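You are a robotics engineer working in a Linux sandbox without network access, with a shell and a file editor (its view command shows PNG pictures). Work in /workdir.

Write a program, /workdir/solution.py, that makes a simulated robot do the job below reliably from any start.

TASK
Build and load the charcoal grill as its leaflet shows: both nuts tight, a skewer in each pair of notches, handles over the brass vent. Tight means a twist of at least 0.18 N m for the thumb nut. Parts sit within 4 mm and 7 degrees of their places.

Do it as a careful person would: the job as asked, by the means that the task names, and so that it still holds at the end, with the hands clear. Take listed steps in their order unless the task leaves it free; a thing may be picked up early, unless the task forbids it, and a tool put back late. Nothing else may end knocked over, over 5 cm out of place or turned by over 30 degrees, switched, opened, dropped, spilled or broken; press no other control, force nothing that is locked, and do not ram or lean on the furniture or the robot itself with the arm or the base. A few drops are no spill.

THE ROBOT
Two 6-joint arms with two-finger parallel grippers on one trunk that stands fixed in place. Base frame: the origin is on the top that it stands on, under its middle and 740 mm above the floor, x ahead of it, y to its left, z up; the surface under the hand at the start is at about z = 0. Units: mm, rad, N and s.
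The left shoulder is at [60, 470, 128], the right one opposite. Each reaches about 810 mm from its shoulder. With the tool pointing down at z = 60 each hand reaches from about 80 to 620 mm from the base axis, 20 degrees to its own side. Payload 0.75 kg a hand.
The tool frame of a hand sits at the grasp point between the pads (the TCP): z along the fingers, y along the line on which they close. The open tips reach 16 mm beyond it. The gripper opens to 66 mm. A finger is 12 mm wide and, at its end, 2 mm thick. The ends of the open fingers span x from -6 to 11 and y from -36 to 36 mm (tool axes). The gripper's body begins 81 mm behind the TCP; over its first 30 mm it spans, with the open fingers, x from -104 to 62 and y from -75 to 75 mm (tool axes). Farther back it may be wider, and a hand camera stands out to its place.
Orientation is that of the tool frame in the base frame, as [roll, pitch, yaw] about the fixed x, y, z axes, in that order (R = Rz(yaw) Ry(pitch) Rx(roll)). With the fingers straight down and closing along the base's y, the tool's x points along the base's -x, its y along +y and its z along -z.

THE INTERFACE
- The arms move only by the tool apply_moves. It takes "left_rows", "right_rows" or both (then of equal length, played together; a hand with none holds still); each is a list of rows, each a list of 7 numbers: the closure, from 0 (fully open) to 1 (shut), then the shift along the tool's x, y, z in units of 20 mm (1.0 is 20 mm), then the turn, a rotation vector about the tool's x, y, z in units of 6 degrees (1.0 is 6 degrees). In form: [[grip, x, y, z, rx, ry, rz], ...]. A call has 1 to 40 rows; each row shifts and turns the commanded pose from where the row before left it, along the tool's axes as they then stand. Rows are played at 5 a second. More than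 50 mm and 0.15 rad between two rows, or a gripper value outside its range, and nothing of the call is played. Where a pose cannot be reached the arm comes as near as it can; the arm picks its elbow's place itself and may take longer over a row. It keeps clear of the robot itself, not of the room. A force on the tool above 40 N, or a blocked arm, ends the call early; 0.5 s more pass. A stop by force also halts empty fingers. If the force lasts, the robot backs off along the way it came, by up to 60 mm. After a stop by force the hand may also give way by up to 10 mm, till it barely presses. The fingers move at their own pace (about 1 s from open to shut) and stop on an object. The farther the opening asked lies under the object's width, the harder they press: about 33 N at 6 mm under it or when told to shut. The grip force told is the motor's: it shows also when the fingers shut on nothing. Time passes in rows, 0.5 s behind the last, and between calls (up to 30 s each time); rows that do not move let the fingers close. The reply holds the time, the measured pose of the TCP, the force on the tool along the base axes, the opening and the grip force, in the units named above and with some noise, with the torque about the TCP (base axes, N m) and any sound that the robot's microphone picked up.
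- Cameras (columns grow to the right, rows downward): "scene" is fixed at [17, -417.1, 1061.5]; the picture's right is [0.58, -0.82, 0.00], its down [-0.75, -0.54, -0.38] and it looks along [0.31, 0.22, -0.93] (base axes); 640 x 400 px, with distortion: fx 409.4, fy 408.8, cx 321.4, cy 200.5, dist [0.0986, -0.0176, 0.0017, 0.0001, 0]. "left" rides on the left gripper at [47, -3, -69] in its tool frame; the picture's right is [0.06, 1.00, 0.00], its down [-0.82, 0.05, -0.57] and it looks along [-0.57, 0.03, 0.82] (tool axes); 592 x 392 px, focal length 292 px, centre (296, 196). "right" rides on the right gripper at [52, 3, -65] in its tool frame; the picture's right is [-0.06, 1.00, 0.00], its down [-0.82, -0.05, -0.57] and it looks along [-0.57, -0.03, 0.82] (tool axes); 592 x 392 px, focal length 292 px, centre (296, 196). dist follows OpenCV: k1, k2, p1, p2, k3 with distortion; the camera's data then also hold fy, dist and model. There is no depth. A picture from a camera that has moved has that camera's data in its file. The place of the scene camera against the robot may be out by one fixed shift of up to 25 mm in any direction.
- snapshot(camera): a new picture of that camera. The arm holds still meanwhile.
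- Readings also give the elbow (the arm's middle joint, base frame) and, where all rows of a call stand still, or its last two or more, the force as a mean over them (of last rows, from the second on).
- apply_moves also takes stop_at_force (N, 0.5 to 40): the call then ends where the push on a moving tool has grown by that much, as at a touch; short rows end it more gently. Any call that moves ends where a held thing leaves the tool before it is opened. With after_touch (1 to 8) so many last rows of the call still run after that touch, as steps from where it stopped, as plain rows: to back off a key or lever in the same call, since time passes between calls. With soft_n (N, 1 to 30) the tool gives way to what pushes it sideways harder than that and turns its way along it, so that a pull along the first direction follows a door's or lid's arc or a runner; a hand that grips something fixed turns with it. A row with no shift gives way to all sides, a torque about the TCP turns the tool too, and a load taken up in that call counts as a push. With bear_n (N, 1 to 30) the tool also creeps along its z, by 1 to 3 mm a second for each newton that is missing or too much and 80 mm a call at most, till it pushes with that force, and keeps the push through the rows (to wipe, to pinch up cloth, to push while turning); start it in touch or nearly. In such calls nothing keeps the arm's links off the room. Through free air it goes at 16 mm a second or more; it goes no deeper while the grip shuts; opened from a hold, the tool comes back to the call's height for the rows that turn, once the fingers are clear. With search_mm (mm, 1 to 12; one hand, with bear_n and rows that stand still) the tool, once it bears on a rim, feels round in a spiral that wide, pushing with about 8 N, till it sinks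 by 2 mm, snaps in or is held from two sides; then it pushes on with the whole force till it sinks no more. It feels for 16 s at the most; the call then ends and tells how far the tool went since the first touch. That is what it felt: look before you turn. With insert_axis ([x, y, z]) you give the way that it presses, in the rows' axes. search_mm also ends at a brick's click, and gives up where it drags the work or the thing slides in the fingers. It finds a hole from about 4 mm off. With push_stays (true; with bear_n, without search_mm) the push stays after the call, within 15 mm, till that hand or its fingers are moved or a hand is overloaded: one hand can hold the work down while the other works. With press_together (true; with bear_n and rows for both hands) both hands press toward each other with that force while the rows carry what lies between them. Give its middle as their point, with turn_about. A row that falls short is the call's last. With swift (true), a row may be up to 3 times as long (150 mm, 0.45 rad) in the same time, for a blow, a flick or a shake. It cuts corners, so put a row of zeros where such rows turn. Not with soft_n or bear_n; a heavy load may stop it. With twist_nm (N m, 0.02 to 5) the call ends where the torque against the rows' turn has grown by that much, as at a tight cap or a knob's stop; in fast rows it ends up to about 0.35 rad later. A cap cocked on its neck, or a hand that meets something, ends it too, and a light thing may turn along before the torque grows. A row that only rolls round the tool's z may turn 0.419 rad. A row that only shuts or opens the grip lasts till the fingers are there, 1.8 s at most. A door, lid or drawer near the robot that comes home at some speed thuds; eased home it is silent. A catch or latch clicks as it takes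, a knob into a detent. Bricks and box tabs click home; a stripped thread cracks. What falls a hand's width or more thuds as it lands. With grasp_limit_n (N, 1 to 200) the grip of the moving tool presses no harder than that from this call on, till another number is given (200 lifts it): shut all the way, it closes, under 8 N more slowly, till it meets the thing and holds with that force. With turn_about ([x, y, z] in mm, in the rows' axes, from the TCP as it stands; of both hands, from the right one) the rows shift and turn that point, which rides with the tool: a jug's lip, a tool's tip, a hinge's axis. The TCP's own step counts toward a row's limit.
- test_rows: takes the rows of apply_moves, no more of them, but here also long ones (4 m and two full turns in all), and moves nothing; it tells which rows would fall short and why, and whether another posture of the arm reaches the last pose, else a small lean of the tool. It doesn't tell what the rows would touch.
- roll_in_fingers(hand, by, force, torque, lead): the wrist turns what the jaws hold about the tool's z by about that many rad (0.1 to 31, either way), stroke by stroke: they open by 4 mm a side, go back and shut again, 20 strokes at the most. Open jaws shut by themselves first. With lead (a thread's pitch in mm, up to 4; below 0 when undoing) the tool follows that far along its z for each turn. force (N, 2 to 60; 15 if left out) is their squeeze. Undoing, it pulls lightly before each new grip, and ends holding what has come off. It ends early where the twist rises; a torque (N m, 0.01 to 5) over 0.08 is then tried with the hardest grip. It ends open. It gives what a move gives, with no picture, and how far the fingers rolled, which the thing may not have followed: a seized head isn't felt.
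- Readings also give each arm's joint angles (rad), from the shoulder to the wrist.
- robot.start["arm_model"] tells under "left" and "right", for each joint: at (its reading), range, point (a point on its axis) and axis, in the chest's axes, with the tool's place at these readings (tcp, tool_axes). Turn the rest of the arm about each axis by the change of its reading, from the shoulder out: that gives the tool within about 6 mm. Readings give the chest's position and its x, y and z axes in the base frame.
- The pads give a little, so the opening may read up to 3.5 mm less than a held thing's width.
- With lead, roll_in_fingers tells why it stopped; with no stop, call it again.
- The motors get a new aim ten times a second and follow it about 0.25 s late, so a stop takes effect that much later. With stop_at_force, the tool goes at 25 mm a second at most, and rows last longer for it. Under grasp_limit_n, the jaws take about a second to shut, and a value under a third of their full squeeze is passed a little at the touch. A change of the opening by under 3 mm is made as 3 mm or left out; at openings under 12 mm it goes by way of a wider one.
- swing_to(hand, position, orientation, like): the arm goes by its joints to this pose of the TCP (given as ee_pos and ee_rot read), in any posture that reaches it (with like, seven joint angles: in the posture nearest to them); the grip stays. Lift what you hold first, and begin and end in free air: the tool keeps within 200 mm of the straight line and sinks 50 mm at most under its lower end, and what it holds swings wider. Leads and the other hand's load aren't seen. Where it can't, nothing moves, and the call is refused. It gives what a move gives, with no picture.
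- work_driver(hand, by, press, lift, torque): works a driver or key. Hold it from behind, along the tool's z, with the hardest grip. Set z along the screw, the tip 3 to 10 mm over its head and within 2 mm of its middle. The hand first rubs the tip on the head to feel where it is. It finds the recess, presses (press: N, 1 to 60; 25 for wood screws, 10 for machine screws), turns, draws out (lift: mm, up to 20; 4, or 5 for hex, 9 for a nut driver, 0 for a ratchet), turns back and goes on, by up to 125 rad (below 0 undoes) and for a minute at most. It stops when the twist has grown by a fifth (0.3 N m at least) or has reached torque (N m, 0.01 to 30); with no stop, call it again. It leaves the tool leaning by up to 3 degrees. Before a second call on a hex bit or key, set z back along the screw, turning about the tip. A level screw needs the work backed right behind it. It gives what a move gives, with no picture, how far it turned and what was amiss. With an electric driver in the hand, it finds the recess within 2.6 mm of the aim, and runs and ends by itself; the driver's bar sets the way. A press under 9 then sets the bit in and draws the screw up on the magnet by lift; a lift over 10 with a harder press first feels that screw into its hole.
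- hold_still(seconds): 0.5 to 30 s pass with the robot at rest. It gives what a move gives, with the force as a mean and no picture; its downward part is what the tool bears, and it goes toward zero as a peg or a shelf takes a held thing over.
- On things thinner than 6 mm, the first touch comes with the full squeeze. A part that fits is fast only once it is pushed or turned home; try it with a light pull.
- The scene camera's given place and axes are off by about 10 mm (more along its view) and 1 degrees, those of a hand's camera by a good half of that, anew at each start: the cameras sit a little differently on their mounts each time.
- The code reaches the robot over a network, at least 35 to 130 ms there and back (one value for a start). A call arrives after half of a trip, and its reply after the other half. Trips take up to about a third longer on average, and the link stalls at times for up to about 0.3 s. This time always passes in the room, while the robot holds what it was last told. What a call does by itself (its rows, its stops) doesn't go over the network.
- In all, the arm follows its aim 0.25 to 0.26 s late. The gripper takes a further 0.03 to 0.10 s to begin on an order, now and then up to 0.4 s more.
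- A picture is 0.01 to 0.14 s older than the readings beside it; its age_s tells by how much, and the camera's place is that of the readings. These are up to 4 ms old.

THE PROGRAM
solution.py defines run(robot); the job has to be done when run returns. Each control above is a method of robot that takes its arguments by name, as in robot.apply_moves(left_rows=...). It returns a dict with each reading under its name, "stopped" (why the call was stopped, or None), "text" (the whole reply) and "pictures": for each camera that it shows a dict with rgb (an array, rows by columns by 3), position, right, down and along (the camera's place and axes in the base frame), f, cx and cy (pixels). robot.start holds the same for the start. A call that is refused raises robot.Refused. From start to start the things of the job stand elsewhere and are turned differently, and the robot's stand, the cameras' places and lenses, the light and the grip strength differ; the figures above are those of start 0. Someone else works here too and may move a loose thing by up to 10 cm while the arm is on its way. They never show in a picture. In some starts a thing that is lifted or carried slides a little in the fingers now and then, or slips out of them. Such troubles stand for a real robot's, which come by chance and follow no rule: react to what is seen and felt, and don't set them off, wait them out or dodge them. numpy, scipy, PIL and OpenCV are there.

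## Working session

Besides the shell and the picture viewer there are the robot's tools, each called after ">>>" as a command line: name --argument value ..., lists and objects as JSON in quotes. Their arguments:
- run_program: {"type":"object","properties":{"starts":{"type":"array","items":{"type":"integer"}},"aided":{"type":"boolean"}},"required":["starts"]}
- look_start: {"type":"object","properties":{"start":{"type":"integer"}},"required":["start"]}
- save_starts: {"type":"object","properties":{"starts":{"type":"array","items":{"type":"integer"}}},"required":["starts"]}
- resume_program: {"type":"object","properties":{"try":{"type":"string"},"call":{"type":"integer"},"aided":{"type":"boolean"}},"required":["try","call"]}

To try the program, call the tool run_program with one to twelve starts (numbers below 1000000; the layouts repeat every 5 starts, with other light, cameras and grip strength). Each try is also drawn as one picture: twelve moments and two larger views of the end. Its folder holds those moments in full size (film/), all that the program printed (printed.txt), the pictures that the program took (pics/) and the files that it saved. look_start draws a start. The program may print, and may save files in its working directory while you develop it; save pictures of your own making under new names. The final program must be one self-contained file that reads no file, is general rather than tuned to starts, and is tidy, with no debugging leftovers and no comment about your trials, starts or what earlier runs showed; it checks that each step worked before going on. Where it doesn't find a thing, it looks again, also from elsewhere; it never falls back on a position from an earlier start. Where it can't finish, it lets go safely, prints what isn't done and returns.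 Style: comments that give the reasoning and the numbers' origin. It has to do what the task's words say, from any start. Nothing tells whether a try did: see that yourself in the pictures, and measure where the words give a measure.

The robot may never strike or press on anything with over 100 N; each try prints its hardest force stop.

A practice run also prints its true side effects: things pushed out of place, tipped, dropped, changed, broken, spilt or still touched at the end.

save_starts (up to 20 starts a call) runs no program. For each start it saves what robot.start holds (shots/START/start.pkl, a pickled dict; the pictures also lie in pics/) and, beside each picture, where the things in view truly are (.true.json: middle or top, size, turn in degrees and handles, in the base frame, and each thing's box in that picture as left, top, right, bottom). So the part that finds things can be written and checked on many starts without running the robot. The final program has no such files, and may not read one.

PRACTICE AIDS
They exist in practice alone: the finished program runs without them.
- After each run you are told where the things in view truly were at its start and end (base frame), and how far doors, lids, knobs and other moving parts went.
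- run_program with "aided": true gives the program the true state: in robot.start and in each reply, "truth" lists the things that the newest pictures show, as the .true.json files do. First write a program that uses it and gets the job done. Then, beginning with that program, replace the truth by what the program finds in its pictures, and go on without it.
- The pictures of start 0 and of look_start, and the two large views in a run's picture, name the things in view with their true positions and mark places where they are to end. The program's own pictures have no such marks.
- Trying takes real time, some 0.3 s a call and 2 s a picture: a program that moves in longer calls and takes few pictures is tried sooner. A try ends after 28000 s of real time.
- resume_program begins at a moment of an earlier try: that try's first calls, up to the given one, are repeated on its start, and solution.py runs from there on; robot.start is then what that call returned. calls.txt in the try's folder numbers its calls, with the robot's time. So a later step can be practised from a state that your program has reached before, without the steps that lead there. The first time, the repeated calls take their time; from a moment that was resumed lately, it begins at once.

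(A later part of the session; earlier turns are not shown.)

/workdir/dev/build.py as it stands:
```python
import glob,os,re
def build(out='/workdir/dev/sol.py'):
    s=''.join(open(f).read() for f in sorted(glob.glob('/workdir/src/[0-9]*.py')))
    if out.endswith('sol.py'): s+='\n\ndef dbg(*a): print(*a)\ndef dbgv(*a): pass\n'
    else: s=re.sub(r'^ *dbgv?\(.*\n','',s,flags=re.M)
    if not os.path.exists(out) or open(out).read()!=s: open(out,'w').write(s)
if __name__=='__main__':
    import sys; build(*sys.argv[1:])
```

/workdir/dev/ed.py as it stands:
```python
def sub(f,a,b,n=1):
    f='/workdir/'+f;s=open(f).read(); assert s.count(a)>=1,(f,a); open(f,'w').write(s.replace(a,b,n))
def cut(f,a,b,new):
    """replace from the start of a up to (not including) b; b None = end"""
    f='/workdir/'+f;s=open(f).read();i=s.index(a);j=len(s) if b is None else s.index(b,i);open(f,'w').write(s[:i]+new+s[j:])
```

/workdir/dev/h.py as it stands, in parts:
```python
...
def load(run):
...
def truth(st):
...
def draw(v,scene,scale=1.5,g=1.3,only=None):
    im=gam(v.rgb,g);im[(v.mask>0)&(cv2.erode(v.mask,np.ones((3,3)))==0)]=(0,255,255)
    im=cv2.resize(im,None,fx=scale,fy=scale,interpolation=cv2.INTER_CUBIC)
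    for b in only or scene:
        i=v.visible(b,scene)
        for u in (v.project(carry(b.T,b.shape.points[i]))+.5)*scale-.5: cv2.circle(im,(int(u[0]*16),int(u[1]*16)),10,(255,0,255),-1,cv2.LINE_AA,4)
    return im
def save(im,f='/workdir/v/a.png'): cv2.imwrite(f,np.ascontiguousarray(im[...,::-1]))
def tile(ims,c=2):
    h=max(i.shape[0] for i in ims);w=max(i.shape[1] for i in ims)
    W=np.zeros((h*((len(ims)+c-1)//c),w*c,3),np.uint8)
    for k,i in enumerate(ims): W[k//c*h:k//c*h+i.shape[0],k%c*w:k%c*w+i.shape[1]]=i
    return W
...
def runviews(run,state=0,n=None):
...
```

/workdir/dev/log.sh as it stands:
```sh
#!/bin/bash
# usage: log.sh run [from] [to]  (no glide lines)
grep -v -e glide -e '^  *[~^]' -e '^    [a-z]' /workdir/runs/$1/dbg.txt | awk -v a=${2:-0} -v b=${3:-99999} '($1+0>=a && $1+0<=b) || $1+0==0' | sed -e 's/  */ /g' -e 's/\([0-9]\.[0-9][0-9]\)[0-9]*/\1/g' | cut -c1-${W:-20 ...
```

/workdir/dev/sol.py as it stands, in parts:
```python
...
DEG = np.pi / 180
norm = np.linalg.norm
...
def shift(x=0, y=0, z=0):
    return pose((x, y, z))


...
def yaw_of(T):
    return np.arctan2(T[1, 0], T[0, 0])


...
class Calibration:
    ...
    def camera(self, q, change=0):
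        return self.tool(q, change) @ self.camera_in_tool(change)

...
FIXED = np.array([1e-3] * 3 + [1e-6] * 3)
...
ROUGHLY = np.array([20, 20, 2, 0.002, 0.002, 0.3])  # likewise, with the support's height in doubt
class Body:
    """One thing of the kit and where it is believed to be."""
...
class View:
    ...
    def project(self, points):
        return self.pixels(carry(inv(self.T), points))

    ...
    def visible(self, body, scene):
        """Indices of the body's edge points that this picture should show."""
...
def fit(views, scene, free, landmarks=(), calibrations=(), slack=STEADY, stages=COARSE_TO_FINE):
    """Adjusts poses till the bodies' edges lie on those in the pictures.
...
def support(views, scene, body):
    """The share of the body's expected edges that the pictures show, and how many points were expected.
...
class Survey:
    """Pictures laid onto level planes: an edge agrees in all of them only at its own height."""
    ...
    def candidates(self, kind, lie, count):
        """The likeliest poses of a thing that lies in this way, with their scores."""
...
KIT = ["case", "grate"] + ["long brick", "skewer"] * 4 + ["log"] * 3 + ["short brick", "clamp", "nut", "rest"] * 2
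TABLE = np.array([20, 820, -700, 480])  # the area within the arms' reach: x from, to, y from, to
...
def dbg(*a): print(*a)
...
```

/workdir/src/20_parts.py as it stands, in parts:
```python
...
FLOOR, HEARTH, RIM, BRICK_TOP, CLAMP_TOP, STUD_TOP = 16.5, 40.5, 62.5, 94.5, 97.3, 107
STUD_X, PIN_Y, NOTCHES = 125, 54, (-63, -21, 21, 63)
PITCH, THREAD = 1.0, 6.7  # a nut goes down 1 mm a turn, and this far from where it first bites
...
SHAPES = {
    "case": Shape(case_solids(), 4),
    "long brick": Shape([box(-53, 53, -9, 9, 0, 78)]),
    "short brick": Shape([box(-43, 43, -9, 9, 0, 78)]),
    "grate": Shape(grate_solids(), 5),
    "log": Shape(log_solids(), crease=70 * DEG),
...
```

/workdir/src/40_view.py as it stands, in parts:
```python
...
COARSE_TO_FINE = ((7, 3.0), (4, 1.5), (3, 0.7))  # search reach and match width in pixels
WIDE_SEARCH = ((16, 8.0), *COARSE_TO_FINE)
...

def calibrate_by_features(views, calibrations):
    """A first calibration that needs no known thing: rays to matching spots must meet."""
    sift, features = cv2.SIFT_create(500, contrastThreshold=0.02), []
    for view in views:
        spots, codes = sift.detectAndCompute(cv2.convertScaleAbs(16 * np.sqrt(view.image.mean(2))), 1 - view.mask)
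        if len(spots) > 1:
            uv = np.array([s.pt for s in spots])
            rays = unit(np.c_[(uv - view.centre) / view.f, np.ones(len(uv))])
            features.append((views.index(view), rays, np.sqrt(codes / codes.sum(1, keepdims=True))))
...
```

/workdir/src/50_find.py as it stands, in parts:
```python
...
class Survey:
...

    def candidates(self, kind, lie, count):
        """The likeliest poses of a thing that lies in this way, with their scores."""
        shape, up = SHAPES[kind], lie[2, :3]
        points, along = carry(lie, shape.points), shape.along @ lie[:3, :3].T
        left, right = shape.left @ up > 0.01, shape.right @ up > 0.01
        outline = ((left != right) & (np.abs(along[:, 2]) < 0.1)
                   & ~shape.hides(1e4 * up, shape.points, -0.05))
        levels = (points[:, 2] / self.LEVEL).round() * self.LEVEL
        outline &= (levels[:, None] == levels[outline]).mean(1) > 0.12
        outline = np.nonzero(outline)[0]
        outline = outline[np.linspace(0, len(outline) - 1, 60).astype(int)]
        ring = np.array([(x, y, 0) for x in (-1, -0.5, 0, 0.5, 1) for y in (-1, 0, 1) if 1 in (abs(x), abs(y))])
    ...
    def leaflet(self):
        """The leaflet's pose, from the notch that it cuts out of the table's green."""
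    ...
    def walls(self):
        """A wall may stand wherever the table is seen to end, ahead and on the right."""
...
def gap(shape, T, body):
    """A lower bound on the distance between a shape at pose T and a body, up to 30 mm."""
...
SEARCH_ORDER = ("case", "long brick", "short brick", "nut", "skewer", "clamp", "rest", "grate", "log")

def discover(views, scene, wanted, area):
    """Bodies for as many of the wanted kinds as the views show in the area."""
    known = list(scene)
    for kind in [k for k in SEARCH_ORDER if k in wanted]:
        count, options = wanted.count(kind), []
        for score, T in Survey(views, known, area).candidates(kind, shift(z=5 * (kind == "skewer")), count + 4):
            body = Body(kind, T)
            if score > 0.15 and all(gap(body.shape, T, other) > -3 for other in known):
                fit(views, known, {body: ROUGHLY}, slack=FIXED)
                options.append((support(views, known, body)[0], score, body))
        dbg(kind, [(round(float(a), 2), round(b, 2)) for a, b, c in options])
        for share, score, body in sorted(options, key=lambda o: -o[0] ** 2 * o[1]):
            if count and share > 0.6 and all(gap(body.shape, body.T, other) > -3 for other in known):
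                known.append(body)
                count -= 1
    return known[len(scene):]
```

View /workdir/start0/pics/000_scene.png

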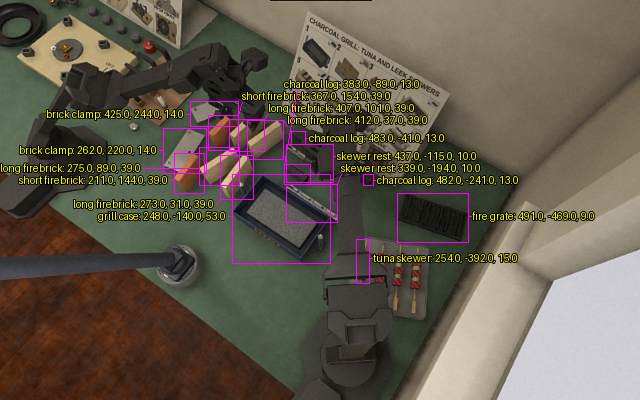

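```bash
cd /workdir && W=150 dev/log.sh 035_start27 | grep -v -e ' check' | awk 'NR<=2 || /STEP (10|11|12|13|14|16|17)/{p=1} /STEP (0|15|18)/{p=0} p' | head -150
```

```text
65 case [(0.84, 0.56), (0.44, 0.41), (0.37, 0.37), (0.31, 0.37), (0.28, 0.33)]
65 long brick [(0.85, 0.61), (0.83, 0.59), (0.78, 0.58), (0.75, 0.53), (0.34, 0.48), (0.28, 0.45), (0.3, 0.44), (0.31, 0.44)]
65 short brick [(0.81, 0.52), (0.81, 0.46), (0.27, 0.37), (0.18, 0.34), (0.17, 0.31), (0.25, 0.29)]
65 nut [(0.91, 0.74), (0.91, 0.55)]
65 skewer [(0.8, 0.51), (0.83, 0.45), (0.85, 0.42), (0.81, 0.42), (0.52, 0.35), (0.51, 0.32), (0.37, 0.31), (0.46, 0.31)]
65 clamp [(0.65, 0.52), (0.3, 0.36), (0.27, 0.35), (0.88, 0.34), (0.19, 0.29), (0.24, 0.28)]
65 rest [(0.84, 0.71), (0.87, 0.65), (0.39, 0.53), (0.43, 0.53), (0.37, 0.52)]
65 grate [(0.9, 0.45), (0.5, 0.38), (0.5, 0.29), (0.39, 0.26)]
65 log [(0.83, 0.58), (0.82, 0.48), (0.8, 0.41), (0.45, 0.41), (0.26, 0.39), (0.32, 0.31), (0.28, 0.3)]
65 survey 30 elbow room 132.11 [('case', array([ 267., -140., 0.]), 83, 0.85), ('long brick', array([253., 42., -0.]), 2, 0.92), ('long brick', array(
442 == STEP 10 clamp t 853.5 real 842 cpu 55
442 grip left 66 [-0. 0.] [0. 0. 4.]
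452 gripped clamp 54.2
454 hold clamp [ 0. -0.1 1.4 -0.1 -0.3 0.4] 0.92 98 54.2
454 spot [120. 0.] -120
456 hold clamp [ 0.6 -0.3 0.1 -0.3 0.3 -0.2] 0.92 97 54.2
460 grip right 66 [-0. 0.] [0. 0. 4.]
469 gripped clamp 54.2
471 hold clamp [-0.1 -0.3 0.5 -0.1 0.1 -0.3] 0.93 95 54.2
473 hold clamp [-0.1 -0.1 -0.5 0. -0.2 0.1] 0.93 94 54.2
473 sight [ 0.2 0. -0. 0. 0. 0.4] 1.0 2
475 hold clamp [-0.3 0.4 0.5 0.2 0.2 -0. ] 0.93 94 54.2
478 led in [-0.4 0.1 14.4 -0. 0. -0. ]
480 lowered 0.60 [ 0.4 0.1 0.6 0. -0. -0. ]
488 grill [-0.1 0.2 -0. -0. 0. -0.4] (0.75, 872)
488 placed clamp [ 0.8 -0.2 0.3 -0.7 -0.3 0.4] (0.86, 436)
488 == STEP 11 clamp t 944.2 real 911 cpu 57
488 grip left 66 [15. 6.] [0. 0. 6.]
495 gripped clamp 54.2
497 hold clamp [-0.9 1.4 1.5 1.3 -0.2 0.1] 0.84 99 54.2
497 spot [120. 0.] -120
499 hold clamp [ 0.3 -0.3 -0.1 1.3 0.2 -0.2] 0.92 97 54.2
503 grip right 66 [-0. 0.] [0. 0. 4.]
513 gripped clamp 54.2
515 hold clamp [ 0.6 -0.4 0.7 -0.4 -0.1 0.2] 0.97 94 54.2
517 hold clamp [-0.1 -0. -0.5 -0.1 0.1 -0. ] 0.94 95 54.2
517 sight [-2.2 0.1 -0. 0. 0. -1.3] 1.0 2
519 hold clamp [-0.4 0.4 0.4 -0.1 0.1 0. ] 0.94 95 54.2
520 led in [-0.1 -0. 14.3 -0. 0. 0. ]
522 lowered 0.44 [1.3 0.3 0.4 0. 0. 0. ]
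530 grill [-0. 0.3 -0. 0. -0. 0.3] (0.83, 906)
530 placed clamp [ 0.5 -0.5 -0.1 -0.8 -0. -0. ] (0.93, 394)
530 == STEP 12 nut t 1025.2 real 974 cpu 59
530 grip right 46 [-0. 0.] [0. 0. 3.]
541 gripped nut 24.5
543 hold nut [ 0.4 0.7 0.7 -0.2 0.3 0. ] 0.9 57 24.5
545 hold nut [-0. -0.5 1.1 0.6 -0.1 -0. ] 0.64 55 24.5
545 sight [ 0.2 -0. 0. -0. -0. 0.3] 0.96 60
547 hold nut [ 0. -0.3 0.2 0. -0. 0. ] 0.65 55 24.5
551 led in [-0.3 0.4 6.3 -0. 0. -0. ]
552 lowered 0.89 [-0.3 0.1 0.9 0. 0. -0. ]
556 nut [124.3 0.4 104.2] 6.83 0 (0.82, 85)
566 stroke 2.69 23.8 [ 0.1 -0.3 15.8] None
570 stroke 2.68 24.8 [-0.3 -0.6 16.1] None
574 stroke 2.67 24.1 [-3.3 -2.3 16.3] None
577 nut [125.2 -2.4 102. ] 4.71 0 (0.74, 85)
587 stroke 2.68 24.8 [-2.2 -1.9 15.1] None
591 stroke 2.68 24.1 [-5.5 -4.4 15.8] None
595 stroke 2.68 24.5 [-12.7 -9.1 18. ] None
598 TRUTH differs long brick [ 305. -210. 55.] yaw 79.0 tilt 0 12
598 TRUTH differs long brick [ 325. -105. 55.] yaw -101.0 tilt 0 11
598 TRUTH differs short brick [ 243. -242. 55.] yaw 169.0 tilt 0 12
598 TRUTH differs log [ 252. -201. 60.] yaw -102.0 tilt 0 10
598 TRUTH differs clamp [ 241. -254. 96.] yaw -101.0 tilt 0 13
598 nut [129. -3.5 101.7] 4.32 0 (0.09, 64)
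607 !! apply_moves ['stopped in row 5 (right hand): the torque grew by the amount asked; the commanded pose is now the measured one']
607 stroke -1.44 21.7 [-3.9 -8.5 16.2] stopped in row 5 (right hand): the torque grew by the amount asked; the commanded pose is now the measured one
610 !! roll_in_fingers ['fingers rolled: 2.00', 'strokes: 2']
613 nut [131.3 -11. 99.1] 1.75 0 (0.72, 85)
623 !! apply_moves ['stopped in row 13 (right hand): the torque grew by the amount asked; the commanded pose is now the measured one']
623 stroke 0.83 24.5 [-0.1 0.8 15.1] stopped in row 13 (right hand): the torque grew by the amount asked; the commanded pose is now the measured one
626 !! roll_in_fingers ['fingers rolled: 0.0', 'strokes: 2', 'stopped: the twist at the wrist rose to the torque asked for']
629 nut [131.1 -10.8 98.2] 0.88 1 (0.84, 85)
639 !! roll_in_fingers ['fingers rolled: 0.0', 'strokes: 2', 'stopped: the twist at the wrist rose to the torque asked for']
642 nut [131.1 -10.5 98.2] 0.88 2 (0.92, 85)
649 grill [ 6.6 -4.3 -0. 0. 0. -3.1] (0.70, 1385)
649 placed nut [-0.3 0.5 -5.8 -0. -0.1 3.7] (0.93, 139)
649 == STEP 13 nut t 1284.7 real 1283 cpu 65
649 grip right 46 [-0. 0.] [0. 0. 3.]
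656 gripped nut 24.8
658 hold nut [-0.2 -0.3 0.7 0.1 0.7 0. ] 0.97 58 24.8
660 hold nut [-0.2 0.3 0.9 -0.1 -0.5 -0. ] 0.76 57 24.8
660 sight [-0.1 -1.5 0. 0. 0. 0.2] 0.72 79
662 hold nut [-0.2 -0. 0.4 0.1 0.2 0. ] 0.73 57 24.8
666 led in [ 0.2 -0.7 4.8 -0. 0. -0. ]
667 lowered 0.80 [ 0. 0.7 0.8 0. -0. -0. ]
671 nut [-125.1 -0.6 104.4] 7.14 0 (0.77, 85)
681 stroke 2.69 24.1 [-0.8 -1.8 13.4] None
685 stroke 2.69 25.2 [-0.8 0.1 20.4] None
689 stroke 2.68 24.1 [-0.8 1.6 26.3] None
692 nut [-125. -1.6 101.6] 4.28 0 (0.87, 85)
702 stroke 2.68 24.8 [ 0. -0.8 15.3] None
706 stroke 2.69 24.5 [ 0. -0.7 19.6] None
710 stroke 2.69 24.1 [ 0.1 -0.2 27.4] None
713 nut [-125.1 -1.7 99. ] 1.69 0 (0.89, 85)
723 !! apply_moves ['stopped in row 18 (right hand): the torque grew by the amount asked; the commanded pose is now the measured one']
723 stroke 2.02 24.5 [-0.2 0.6 18.6] stopped in row 18 (right hand): the torque grew by the amount asked; the commanded pose is now the measured one
726 !! roll_in_fingers ['fingers rolled: 0.08', 'strokes: 2', 'stopped: the twist at the wrist rose to the torque asked for']
729 nut [-124.9 -1.4 98.4] 1.12 1 (0.92, 85)
736 !! roll_in_fingers ['fingers rolled: 0.20', 'strokes: 2', 'stopped: the twist at the wrist rose to the torque asked for']
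739 nut [-125.4 -1.4 98.1] 0.82 2 (0.90, 85)
746 grill [ 0.1 -0.7 -0. 0. -0. 0.5] (0.88, 1231)
746 placed nut [ 0.6 0.1 -6.4 0.2 0.2 0.2] (0.94, 194)
746 == STEP 14 rest t 1488.0 real 1529 cpu 68
746 grip right 22 [-0. 6.] [0. 0. 3.]
755 gripped rest 13.3
757 hold rest [ 0.1 -1.2 1.3 0.7 -0.2 0.5] 0.71 175 13.3
757 spot [120. 0.] 120
759 hold rest [ 1.6 0.3 -1.7 1.4 -0.4 0. ] 0.66 181 13.3
763 grip right 34 [-0. 0.] [0. 0. 2.]
772 gripped rest 13.3
774 hold rest [ 2.9 -0.6 -1.9 0.3 -1.3 0.2] 0.87 182 13.3
776 hold rest [-1.6 0.1 1.4 -0.8 1.6 0.2] 0.86 178 13.3
776 sight [-0.1 0.8 -0. 0. 0. -0.4] 0.80 76
778 hold rest [-0.5 -0. -0.1 -0.8 -1. -0.2] 0.81 174 13.3
782 led in [-0.9 -0.5 14.7 0. 0. -0. ]
784 lowered -0.60 [-1. 0.2 -0.6 0. -0. 0. ]
792 grill [ 0.3 0.3 -0. 0. 0. -0.1] (0.78, 1356)
792 placed rest [-1. -0.3 -0.7 -2.4 -0.2 0.3] (0.82, 841)
824 == STEP 16 skewer t 1622.3 real 1642 cpu 78
824 grip right 22 [15. 3.] [-80. 0. 5.]
831 gripped skewer 8.0
833 hold skewer [-0.2 -0.6 -2. -1.4 3.6 0.1] 0.76 59 8.0
835 hold skewer [ 1.3 -0.7 -1.3 -0.9 0.8 -0.3] 0.77 64 8.0
835 sight [0.2 0.2 0. 0. 0. 0.4] 0.44 232
839 grill [ 0.2 -0.2 0. 0. 0. -0.1] (0.79, 812)
842 hold skewer [-0.3 -0. -0.1 -0.6 -0.9 -0. ] 0.82 63 8.0
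846 led in [-0.8 -1.8 10. -0. 0. 0. ]
847 lowered 0.95 [-0.9 0.4 1. 0. 0. 0. ]
855 grill [ 0.3 -0.1 0. 0. -0. 0.1] (0.81, 1084)
855 placed skewer [-0.6 -3.9 -0.4 -8.2 1.3 0.2] (0.59, 580)
855 == STEP 17 skewer t 1684.8 real 1698 cpu 80
855 grip right 22 [7. 0.] [-80. 0. 5.]
861 gripped skewer 7.7
863 hold skewer [ 1.3 -0.2 -1.8 -1.8 1.2 0.4] 0.8 69 7.7
865 hold skewer [-0.9 0.1 -0.3 0.9 1.3 -0.1] 0.76 75 7.7
865 sight [ 0.1 0.4 0. 0. -0. 0. ] 0.85 368
867 hold skewer [-0.8 0.1 -0. -0.8 1. 0. ] 0.81 77 7.7
871 led in [-0.9 1.8 10.8 0. -0. 0. ]
872 lowered 0.52 [-0.4 1.5 0.5 -0. -0. 0. ]
880 grill [-0.5 -0. -0. 0. -0. 0. ] (0.83, 1134)
880 placed skewer [ -0.1 -4.8 0.5 -12.8 0.2 -0.4] (0.62, 733)
```

View /workdir/runs/035_start27/film.png

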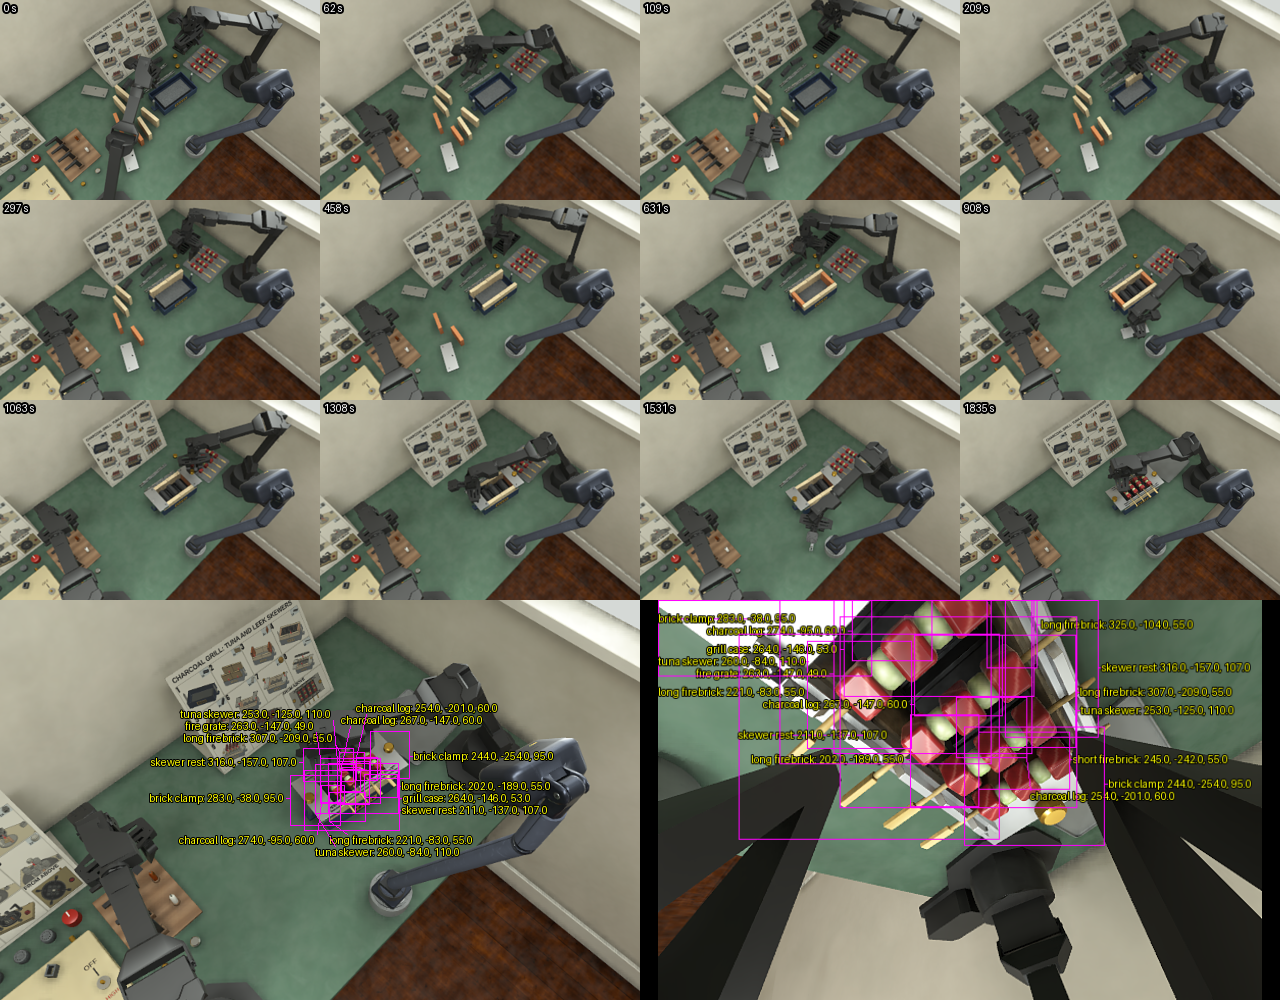

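```bash
cd /workdir && cat > dev/tr.py <<'E'
import pickle,sys,numpy as np
def read(run):
    f=open(f'/workdir/runs/{run}/truth.pkl','rb');L=[]
    while True:
        try: L.append(pickle.load(f))
        except EOFError: return L
if __name__=='__main__':
    a,b=int(sys.argv[2]),int(sys.argv[3]);seen=[]
    for n,T in read(sys.argv[1]):
        for t in T or []:
            if len(sys.argv)>4 and sys.argv[4] not in t['name']: continue
            key=np.r_[t['centre'],t.get('tilt') or 0]
            if all(k!=t['name'] or np.abs(key-p).max()>2 for k,p in seen):
                seen.append((t['name'],key))
                if a<=n<=b: print(n,t['name'],t['centre'],t['yaw'],t.get('tilt'))
E
for s in 25 26 27 28 29; do echo == $s; python dev/tr.py 035_start$s 0 135 | awk '{k=$2" "$3; c[k]++; n[k]=n[k]" "$1} END{for(k in c) printf "%s:%s; ",k,n[k]; print ""}'; grep -m1 "STEP 0" runs/035_start$s/dbg.txt; done; python dev/tr.py 035_start28 780 2000 skewer | grep tuna;  python dev/tr.py 035_start27 840 2000 tuna; grep ' off ' runs/038_start26/dbg.txt | sed 's/  */ /g' | cut -c1-200
```

```text
== 25
charcoal log: 5 5 5; grill case: 5; fire grate: 5; tuna skewer: 5 99; short firebrick: 5 5; skewer rest: 5 5; long firebrick: 5 5 5 5 77 79 81 90 104 106 114 119; brick clamp: 5 5; 
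65 == STEP 0 long brick t 145.7 real 198 cpu 33
== 26
charcoal log: 5 5 5; grill case: 5; fire grate: 5; tuna skewer: 5 43; short firebrick: 5 5; skewer rest: 5 5; long firebrick: 5 5 5 5 106 108 110 119 135; brick clamp: 5 5; 
97 == STEP 0 long brick t 235.3 real 295 cpu 61
== 27
charcoal log: 5 5 5; grill case: 5; fire grate: 5; tuna skewer: 5 115; short firebrick: 5 5; skewer rest: 5 5; long firebrick: 5 5 5 5 75 77 79 88 105 107 115 120 122 124 133; brick clamp: 5 5; 
65 == STEP 0 long brick t 143.2 real 190 cpu 32
== 28
charcoal log: 5 5 5; grill case: 5; fire grate: 5; tuna skewer: 5; short firebrick: 5 5; skewer rest: 5 5; long firebrick: 5 5 5 5 82 84 86 95 109 111 119 126 128; brick clamp: 5 5; 
69 == STEP 0 long brick t 193.5 real 208 cpu 32
== 29
charcoal log: 5 5 5; grill case: 5; fire grate: 5; tuna skewer: 5; short firebrick: 5 5; skewer rest: 5 5; long firebrick: 5 5 5 5; brick clamp: 5 5; 
129 == STEP 0 long brick t 337.2 real 402 cpu 95
819 tuna skewer [347.0, -356.0, 93.0] -102.0 7
821 tuna skewer [213.0, -97.0, 147.0] -70.0 1
823 tuna skewer [215.0, -96.0, 128.0] -70.0 1
829 tuna skewer [215.0, -95.0, 110.0] -70.0 11
842 tuna skewer [258.0, -80.0, 132.0] -101.0 4
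850 tuna skewer [260.0, -84.0, 110.0] -101.0 79
863 tuna skewer [276.0, -410.0, 89.0] -88.0 10
865 tuna skewer [252.0, -121.0, 147.0] -100.0 2
867 tuna skewer [252.0, -123.0, 131.0] -100.0 2
883 tuna skewer [253.0, -125.0, 110.0] -101.0 79
569 off 0 1.5 [-0.2 0.6 11.7] [-1.2 -0.5 11.1] [-2. -1.3 9.7] [-1.6 -0.8 6.4] [-1.3 -2.4 0.1] 40.2 [([264.0, -35.0, 112.0], 38)]
581 off 0 -1.5 [ 1.5 -2.1 4.2] [ 1.5 -2.1 4.2] [ 1.4 -2.1 4.2] [ 1.4 -2.1 4.2] [ 1.3 -2.1 4.1] 39.9 [([260.0, -35.0, 114.0], 40)]
593 off 1.5 0 [ 3.8 -1.9 7.3] [ 3.8 -1.8 7.3] [ 3.8 -1.8 7.3] [ 3.7 -1.9 7.2] [ 3.6 -2. 7.1] 39.9 [([258.0, -36.0, 114.0], 41)]
```

```bash
cd /workdir && W=170 dev/log.sh 035_start26 0 135 | head -30; W=170 dev/log.sh 035_start29 0 135 | head -30
```

```text
65 case [(0.78, 0.53), (0.33, 0.41), (0.37, 0.39), (0.28, 0.38), (0.26, 0.35)]
65 long brick [(0.67, 0.49), (0.31, 0.48), (0.34, 0.45), (0.3, 0.44), (0.31, 0.41), (0.57, 0.4), (0.76, 0.4), (0.23, 0.36)]
65 short brick [(0.73, 0.56), (0.79, 0.55), (0.44, 0.42), (0.4, 0.4), (0.21, 0.39), (0.22, 0.39)]
65 nut [(0.85, 0.58), (0.87, 0.52)]
65 skewer [(0.79, 0.47), (0.8, 0.38), (0.84, 0.35), (0.8, 0.34), (0.47, 0.31), (0.3, 0.27), (0.29, 0.25), (0.42, 0.25)]
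65 clamp [(0.72, 0.55), (0.87, 0.49), (0.31, 0.35), (0.34, 0.33), (0.37, 0.29), (0.34, 0.29)]
65 rest [(0.85, 0.59), (0.77, 0.5), (0.4, 0.44), (0.36, 0.44), (0.58, 0.42), (0.36, 0.41)]
65 grate [(0.72, 0.45), (0.44, 0.38), (0.49, 0.38), (0.38, 0.32), (0.34, 0.31)]
65 log [(0.93, 0.59), (0.83, 0.56), (0.37, 0.45), (0.35, 0.41), (0.67, 0.38), (0.32, 0.37), (0.46, 0.35)]
97 case [(0.79, 0.55), (0.32, 0.41), (0.28, 0.39), (0.31, 0.38), (0.25, 0.34)]
97 long brick [(0.29, 0.5), (0.65, 0.49), (0.32, 0.45), (0.33, 0.45), (0.31, 0.43), (0.72, 0.43), (0.83, 0.42), (0.63, 0.38)]
97 short brick [(0.75, 0.62), (0.86, 0.55), (0.21, 0.45), (0.22, 0.39), (0.27, 0.38), (0.21, 0.38)]
97 nut [(0.84, 0.63), (0.83, 0.61)]
97 skewer [(0.81, 0.49), (0.84, 0.47), (0.81, 0.45), (0.8, 0.39), (0.44, 0.34), (0.46, 0.3), (0.29, 0.29), (0.41, 0.28)]
97 clamp [(0.88, 0.57), (0.73, 0.56), (0.26, 0.35), (0.41, 0.35), (0.31, 0.35), (0.39, 0.34)]
97 rest [(0.87, 0.6), (0.88, 0.56), (0.58, 0.45), (0.34, 0.44), (0.35, 0.44), (0.36, 0.42)]
97 grate [(0.71, 0.5), (0.45, 0.42), (0.46, 0.4), (0.41, 0.34), (0.37, 0.33)]
97 log [(0.93, 0.55), (0.81, 0.53), (0.86, 0.45), (0.36, 0.42), (0.36, 0.39), (0.37, 0.37), (0.38, 0.34)]
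97 survey 45 elbow room 124.04 [('case', array([ 285., -147., 0.]), 102, 0.85), ('long brick', array([460., 82., -0.]), 174, 0.87), ('long brick', array([366., 131., -0.]
97 == STEP 0 long brick t 235.3 real 295 cpu 61
97 grip right 44 [-0. 0.] [ 0. 0. 54.]
101 check long brick [ 0. -0.3 0. -0. 0. -0. ] [('long brick', 0.54, 103), ('long brick', 1.0, 66)]
104 gripped long brick 17.1
106 hold long brick [ 1.4 -0.1 -1.2 0.4 0.4 0.1] 0.94 50 17.1
108 hold long brick [-0. -0. 0.3 0.1 -0.5 0. ] 1.0 49 17.1
108 sight [-0.3 -0. 0. -0. -0. -0. ] 0.91 193
110 hold long brick [-0.5 0. 0.6 -0. -0.5 0. ] 1.0 48 17.1
113 led in [ 0.6 0.1 28.1 0. 0. -0. ]
116 lowered 0.72 [ 0.6 0. 0.7 -0. -0. -0. ]
124 grill [-0.3 0.2 0. 0. 0. 0.1] (0.67, 1165)
65 case [(0.77, 0.54), (0.32, 0.41), (0.34, 0.4), (0.27, 0.35), (0.34, 0.35)]
65 long brick [(0.77, 0.58), (0.8, 0.52), (0.75, 0.52), (0.27, 0.44), (0.24, 0.41), (0.29, 0.38), (0.32, 0.38), (0.21, 0.37)]
65 short brick [(0.43, 0.38), (0.45, 0.37), (0.68, 0.35), (0.24, 0.3), (0.25, 0.29), (0.23, 0.28)]
65 nut [(0.84, 0.66), (0.81, 0.66)]
65 skewer [(0.72, 0.39), (0.81, 0.38), (0.8, 0.36), (0.36, 0.32), (0.43, 0.29), (0.41, 0.27), (0.29, 0.26), (0.34, 0.22)]
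65 clamp [(0.56, 0.57), (0.68, 0.55), (0.24, 0.37), (0.36, 0.36), (0.31, 0.35), (0.28, 0.34)]
65 rest [(0.83, 0.62), (0.83, 0.59), (0.36, 0.52), (0.57, 0.46), (0.35, 0.46), (0.5, 0.42)]
65 grate [(0.82, 0.39), (0.42, 0.33), (0.44, 0.31), (0.28, 0.3), (0.47, 0.27)]
65 log [(0.87, 0.63), (0.81, 0.53), (0.9, 0.48), (0.32, 0.45), (0.45, 0.42), (0.31, 0.4), (0.34, 0.36)]
97 case [(0.79, 0.55), (0.3, 0.41), (0.3, 0.41), (0.29, 0.36), (0.27, 0.36)]
97 long brick [(0.78, 0.59), (0.75, 0.56), (0.8, 0.51), (0.25, 0.44), (0.67, 0.41), (0.21, 0.4), (0.32, 0.38), (0.19, 0.38)]
97 short brick [(0.83, 0.5), (0.89, 0.45), (0.26, 0.34), (0.21, 0.32), (0.34, 0.32), (0.34, 0.3)]
97 nut [(0.85, 0.69), (0.82, 0.68)]
97 skewer [(0.76, 0.5), (0.81, 0.45), (0.82, 0.41), (0.4, 0.34), (0.36, 0.31), (0.27, 0.29), (0.57, 0.28), (0.4, 0.26)]
97 clamp [(0.62, 0.58), (0.69, 0.57), (0.36, 0.38), (0.31, 0.37), (0.27, 0.37), (0.31, 0.35)]
97 rest [(0.82, 0.64), (0.83, 0.59), (0.33, 0.5), (0.33, 0.45), (0.51, 0.45)]
97 grate [(0.82, 0.45), (0.41, 0.36), (0.38, 0.36), (0.25, 0.32), (0.36, 0.29)]
97 log [(0.85, 0.58), (0.89, 0.52), (0.81, 0.52), (0.3, 0.4), (0.33, 0.39), (0.34, 0.38), (0.3, 0.37)]
129 case [(0.8, 0.56), (0.3, 0.41), (0.29, 0.41), (0.29, 0.36), (0.27, 0.35)]
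129 long brick [(0.77, 0.61), (0.75, 0.57), (0.82, 0.54), (0.24, 0.45), (0.7, 0.43), (0.34, 0.42), (0.22, 0.42), (0.2, 0.39)]
129 short brick [(0.84, 0.57), (0.9, 0.53), (0.25, 0.41), (0.21, 0.38), (0.33, 0.34), (0.2, 0.34)]
129 nut [(0.85, 0.73), (0.83, 0.71), (0.36, 0.18)]
129 skewer [(0.77, 0.5), (0.79, 0.49), (0.81, 0.45), (0.42, 0.34), (0.36, 0.3), (0.4, 0.3), (0.27, 0.29), (0.29, 0.29)]
129 clamp [(0.63, 0.61), (0.7, 0.58), (0.29, 0.39), (0.31, 0.38), (0.32, 0.37), (0.35, 0.37)]
129 rest [(0.82, 0.67), (0.82, 0.6), (0.33, 0.51), (0.53, 0.5), (0.53, 0.48), (0.33, 0.46)]
129 grate [(0.67, 0.47), (0.51, 0.4), (0.35, 0.38), (0.26, 0.33), (0.36, 0.32)]
129 log [(0.85, 0.54), (0.83, 0.53), (0.89, 0.49), (0.3, 0.37), (0.32, 0.37), (0.33, 0.36), (0.33, 0.35)]
129 survey 60 elbow room 116.75 [('case', array([ 271., -159., 0.]), 82, 0.81), ('long brick', array([424., 55., -0.]), 1, 0.88), ('long brick', array([288., 47., -0.]), 
129 == STEP 0 long brick t 337.2 real 402 cpu 95
129 grip right 44 [-0. 0.] [ 0. 0. 54.]
```

```bash
cd /workdir && cat > dev/t.py <<'E'
from h import *
job,V=runviews('035_start29',0,lambda i:i<=60)
print(len(V),[v.i for v in V][:5])
print([(b.kind,b.T[:3,3].round(),round(yaw_of(b.T)/DEG)) for b in job.things+job.room if b.kind in('skewer','wall')])
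P=np.mean([b.T[:3,3] for b in job.things if b.kind=='skewer'],0)+(0,-70,0)
V=sorted(V,key=lambda v:norm(v.project(P)-v.centre))[:4]
save(tile([draw(v,job.things,1.1) for v in V]))
E
python dev/t.py
```

```text
20 [6, 9, 11, 14, 18]
[('skewer', array([ 310., -452.,    4.]), -2), ('skewer', array([ 308., -498.,    4.]), -2), ('skewer', array([ 311., -406.,    4.]), -2), ('wall', array([734., -71.,   0.]), -2), ('wall', array([ 367., -597.,    0.]), -92)]
```

View /workdir/v/a.png

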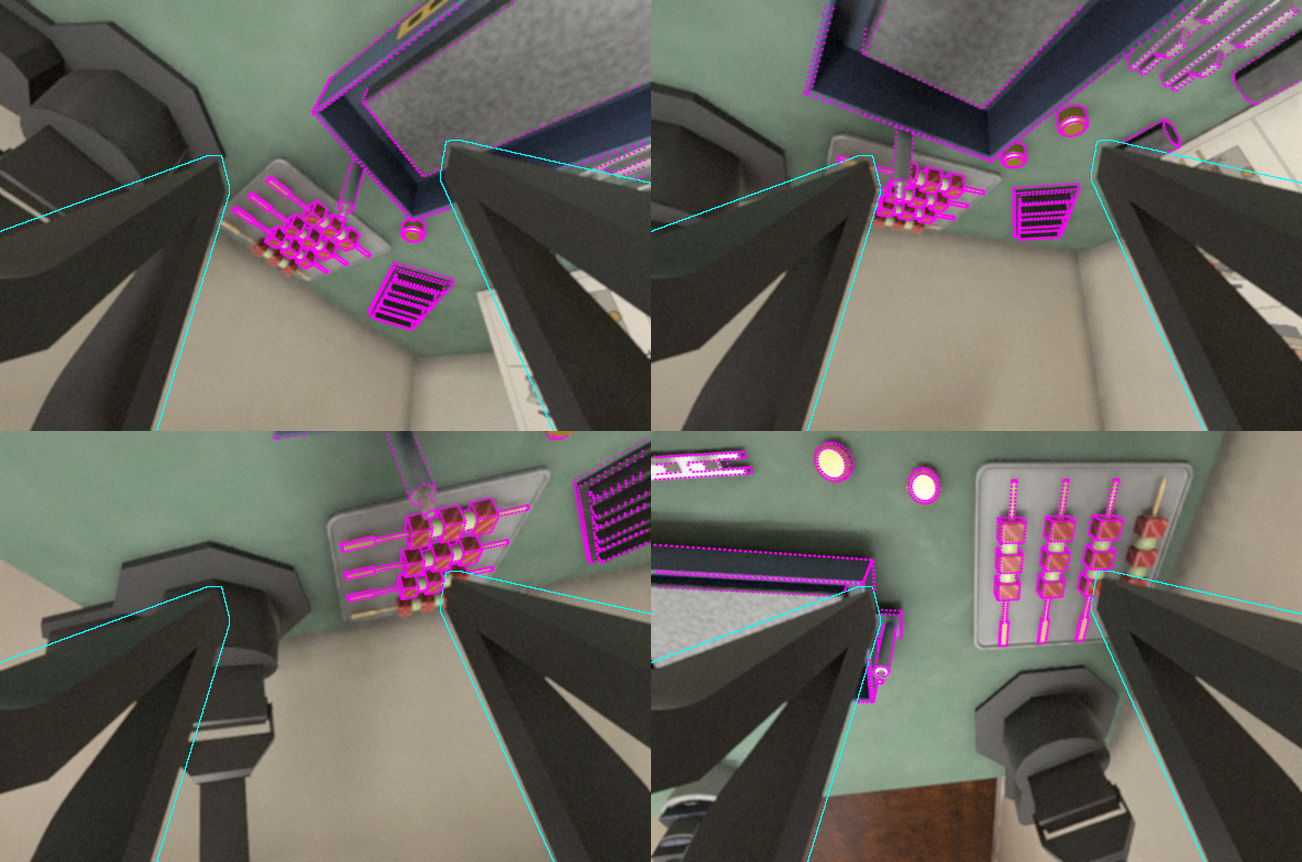

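```bash
cd /workdir && cp -r src src_bak2 && cat > dev/t.py <<'E'
from h import *
import re
calls=open('/workdir/runs/035_start29/calls.txt').read().split('\n');print(calls[:8],calls[64:67])
job,V=runviews('035_start29',0,lambda i:i<=200)
V=V[:60];print([v.i for v in V][28:32])
known=[b for b in job.things+job.room]
T=shift(y=-46.5)@min((b.T for b in job.loose if b.kind=='skewer'),key=lambda T:T[1,3])
for W in V[:30],V:
    b=Body('skewer',T);fit(W,known,{b:ROUGHLY},slack=FIXED);print('true',b.T[:3,3],support(W,known,b))
    for s,C in Survey(W,known,TABLE).candidates('skewer',shift(z=5),3):
        b=Body('skewer',C);fit(W,known,{b:ROUGHLY},slack=FIXED);print(s,C[:3,3],yaw_of(C)/DEG,support(W,known,b))
for r,k in(('035_start25','1_118'),('035_start29','4_300')):
    j=pickle.load(open(f'/workdir/runs/{r}/state{k}.pkl','rb'))[0];print(j.left.opening,j.right.opening)
E
python dev/t.py | cut -c1-600
```

```text
['1 0.9 s swing_to', '2 4.3 s apply_moves', '3 5.2 s swing_to', '4 9.9 s apply_moves', '5 10.0 s snapshot', '6 17.1 s apply_moves', '7 17.2 s snapshot', '8 21.7 s apply_moves'] ['65 156.4 s snapshot', '66 185.0 s apply_moves', '67 188.7 s apply_moves']
[83, 85, 89, 91]
true [ 306.52 -542.9     3.61] (np.float64(0.8050857559405645), 1738)
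0.19927842915058136 [ 306.5 -536.5    5. ] -4.111900466218421 (np.float64(0.8024360889774236), 1728)
0.159098818898201 [ 276.5 -535.     5. ] 175.38983222487283 (np.float64(0.4267891268302279), 1636)
0.14109450578689575 [ 336.5 -535.     5. ] -0.7062588630233434 (np.float64(0.28322712092895), 1778)
true [ 306.39 -542.74    4.05] (np.float64(0.8118416852856687), 3133)
0.2919553518295288 [ 305.  -536.5    5. ] -4.111900466218421 (np.float64(0.5650180466054116), 3118)
0.251516193151474 [ 278.  -536.5    5. ] 177.09265302647037 (np.float64(0.3781464634771911), 3028)
0.19934076070785522 [ 336.5 -535.     5. ] 1.7028139714083688 (np.float64(0.2356596117027041), 3509)
28.3 0.0
0.0 65.9
```

```bash
cd /workdir && cat > dev/e1.py <<'E'
from ed import *
# ---- view
sub('src/40_view.py','''def calibrate_by_features(''','''def refit(views, scene, body, spread, guesses=(), stages=WIDE_SEARCH):
    """Fits one body, and again from other guesses while its support is poor; returns that support."""
    results = []
    for k, guess in enumerate([body.T, *guesses]):
        body.T = guess
        fit(views, scene, {body: spread}, slack=FIXED, stages=stages)
        share = support(views, scene, body)[0]
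        results.append((share + 0.08 * (k == 0), share, body.T))  # another guess must do clearly better
        if share > 0.72:
            break
    _, share, body.T = max(results, key=lambda result: result[0])
    return share


def beside(T, *distances):
    """Poses at these distances from T along its own x and y."""
    return [T @ shift(d * x, d * y) for d in distances for x, y in ((0, 1), (0, -1), (1, 0), (-1, 0))]


def calibrate_by_features(''')
# ---- find
sub('src/50_find.py','''    def candidates(self, kind, lie, count):
        """The likeliest poses of a thing that lies in this way, with their scores."""
        shape, up = SHAPES[kind], lie[2, :3]
''','''    def candidates(self, kind, shape, lie, count):
        """The likeliest poses of a thing that lies in this way, with their scores."""
        up = lie[2, :3]
''')
cut('src/50_find.py','def discover(',None,'''def discover(views, scene, wanted, area):
    """Bodies for as many of the wanted kinds as the views show in the area."""
    known, missing = list(scene), list(wanted)

    def has_room(body):
        return all(gap(body.shape, body.T, other) > -3 for other in known)

    # What is missed at first often shows in a second round, with all else masked.
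    for kind in SEARCH_ORDER * (2 if len(wanted) > 1 else 1):
        if kind not in missing:
            continue
        options, lie = [], shift(z=TRAY * (kind == "skewer"))
        for score, T in Survey(views, known, area).candidates(kind, SHAPES[kind], lie, missing.count(kind) + 4):
            body = Body(kind, T)
            if score > 0.12 and has_room(body):
                share = refit(views, known, body, ROUGHLY, stages=COARSE_TO_FINE)
                if 0.4 < share < 0.7:
                    share = refit(views, known, body, ROUGHLY, beside(T, 6), COARSE_TO_FINE)
                options.append((share, score, body))
        dbg(kind, [(round(float(a), 2), round(b, 2)) for a, b, c in options])
        for share, score, body in sorted(options, key=lambda o: -o[0] ** 3 * o[1]):
            if kind in missing and share > 0.6 and has_room(body):
                known.append(body)
                missing.remove(kind)
    return known[len(scene):]
''')
sub('src/20_parts.py','STUD_X, PIN_Y,','TRAY = 4  # the skewers lie this high, on a tray\nSTUD_X, PIN_Y,')
E
cd dev && python e1.py && cat > t.py <<'E'
from h import *
sol.dbg=lambda *a:print(*a) if len(sys.argv)>2 else 0
for st in eval(sys.argv[1]):
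    job,V=runviews(f'035_start{st}',0,lambda i:i<=86)
    V=V[:30];t=time.time()
    for a in job.left,job.right: a.calibration.errors=a.calibration.errors*0
    for v in V: v.T=v.calibration.camera(v.q)
    calibrate_by_features(V,[job.right.calibration,job.left.calibration])
    tb=Survey(V,[],TABLE);room=tb.leaflet()+tb.walls()
    B=discover(V,room+job.own_body,KIT,TABLE)
    print(st,len(B),round(time.time()-t),[round(min(norm((b.T-o.T)[:2,3]) for o in job.things if o.kind==b.kind)) for b in B],[round(float(support(V,B,b)[0]),2) for b in B])
E
(python t.py "[25,26]" > o1.txt &  python t.py "[27,28,29]" > o2.txt; wait; cat o1.txt o2.txt)
```

```text
25 21 29 [1, 1, 1, 1, 1, 1, 1, 1, 1, 1, 1, 1, 1, 1, 1, 1, 1, 6, 1, 1, 1] [0.86, 0.89, 0.85, 0.83, 0.93, 0.91, 0.85, 0.93, 0.87, 0.85, 0.85, 0.84, 0.83, 0.84, 0.71, 0.87, 0.87, 0.89, 0.88, 0.85, 0.83]
26 21 30 [1, 1, 2, 2, 1, 1, 1, 1, 1, 0, 1, 1, 1, 1, 1, 1, 2, 1, 1, 1, 1] [0.82, 0.83, 0.75, 0.73, 0.86, 0.83, 0.89, 0.85, 0.82, 0.92, 0.83, 0.82, 0.93, 0.8, 0.86, 0.88, 0.72, 0.93, 0.77, 0.78, 0.87]
27 21 26 [1, 1, 1, 1, 1, 1, 1, 1, 1, 1, 2, 1, 1, 1, 1, 0, 1, 1, 1, 1, 1] [0.86, 0.91, 0.94, 0.92, 0.83, 0.86, 0.81, 0.91, 0.91, 0.81, 0.84, 0.85, 0.82, 0.83, 0.65, 0.88, 0.84, 0.9, 0.87, 0.9, 0.81]
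28 21 26 [1, 1, 1, 1, 1, 1, 1, 2, 2, 2, 2, 2, 2, 1, 1, 2, 1, 5, 2, 2, 2] [0.87, 0.82, 0.88, 0.75, 0.76, 0.86, 0.85, 0.9, 0.89, 0.84, 0.85, 0.83, 0.86, 0.9, 0.7, 0.88, 0.87, 0.73, 0.92, 0.9, 0.91]
29 19 33 [1, 0, 0, 1, 1, 1, 0, 0, 1, 1, 0, 1, 1, 1, 4, 1, 1, 1, 46] [0.79, 0.78, 0.88, 0.74, 0.78, 0.87, 0.85, 0.82, 0.82, 0.8, 0.73, 0.7, 0.83, 0.83, 0.82, 0.88, 0.9, 0.81, 0.79]
```

```bash
cd /workdir/dev && cat > t.py <<'E'
from h import *
job,V=runviews('035_start29',0,lambda i:i<=86);V=V[:30]
for b in job.things:
    if 'brick' in b.kind: print(b.kind,b.T[:2,3].round(),round(yaw_of(b.T)/DEG),support(V,job.things,b),sum(len(v.visible(b,job.things))>30 and norm((v.T-b.T)[:2,3])<1.4*(v.T[2,3]-78) for v in V))
print([(v.h[0],*v.T[:3,3].round().astype(int).tolist()) for v in V[12:]])
E
python t.py
```

```text
long brick [424.  55.] 1 (np.float64(0.875092400964671), 1897) 10
long brick [288.  47.] 159 (np.float64(0.8278092146837479), 2060) 9
long brick [172. 138.] 170 (np.float64(0.7989446825377164), 1091) 8
long brick [421. 110.] 174 (np.float64(0.8164354562652013), 1306) 8
short brick [485. 149.] 177 (np.float64(0.9151405430207273), 1078) 3
short brick [308. 121.] 168 (np.float64(0.8014710118487508), 1211) 5
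[('r', 204, -63, 248), ('r', 107, -147, 222), ('r', 475, -68, 290), ('r', 61, -117, 262), ('r', 333, 23, 346), ('r', 415, -25, 327), ('l', 226, 188, 248), ('l', 362, 254, 249), ('l', 384, 329, 276), ('l', 229, 227, 229), ('l', 361, 366, 205), ('l', 500, 235, 237), ('l', 70, 192, 204), ('l', 158, -55, 236), ('l', 307, 60, 207), ('l', 209, -32, 298), ('l', 338, 132, 192), ('l', 414, 193, 215)]
```

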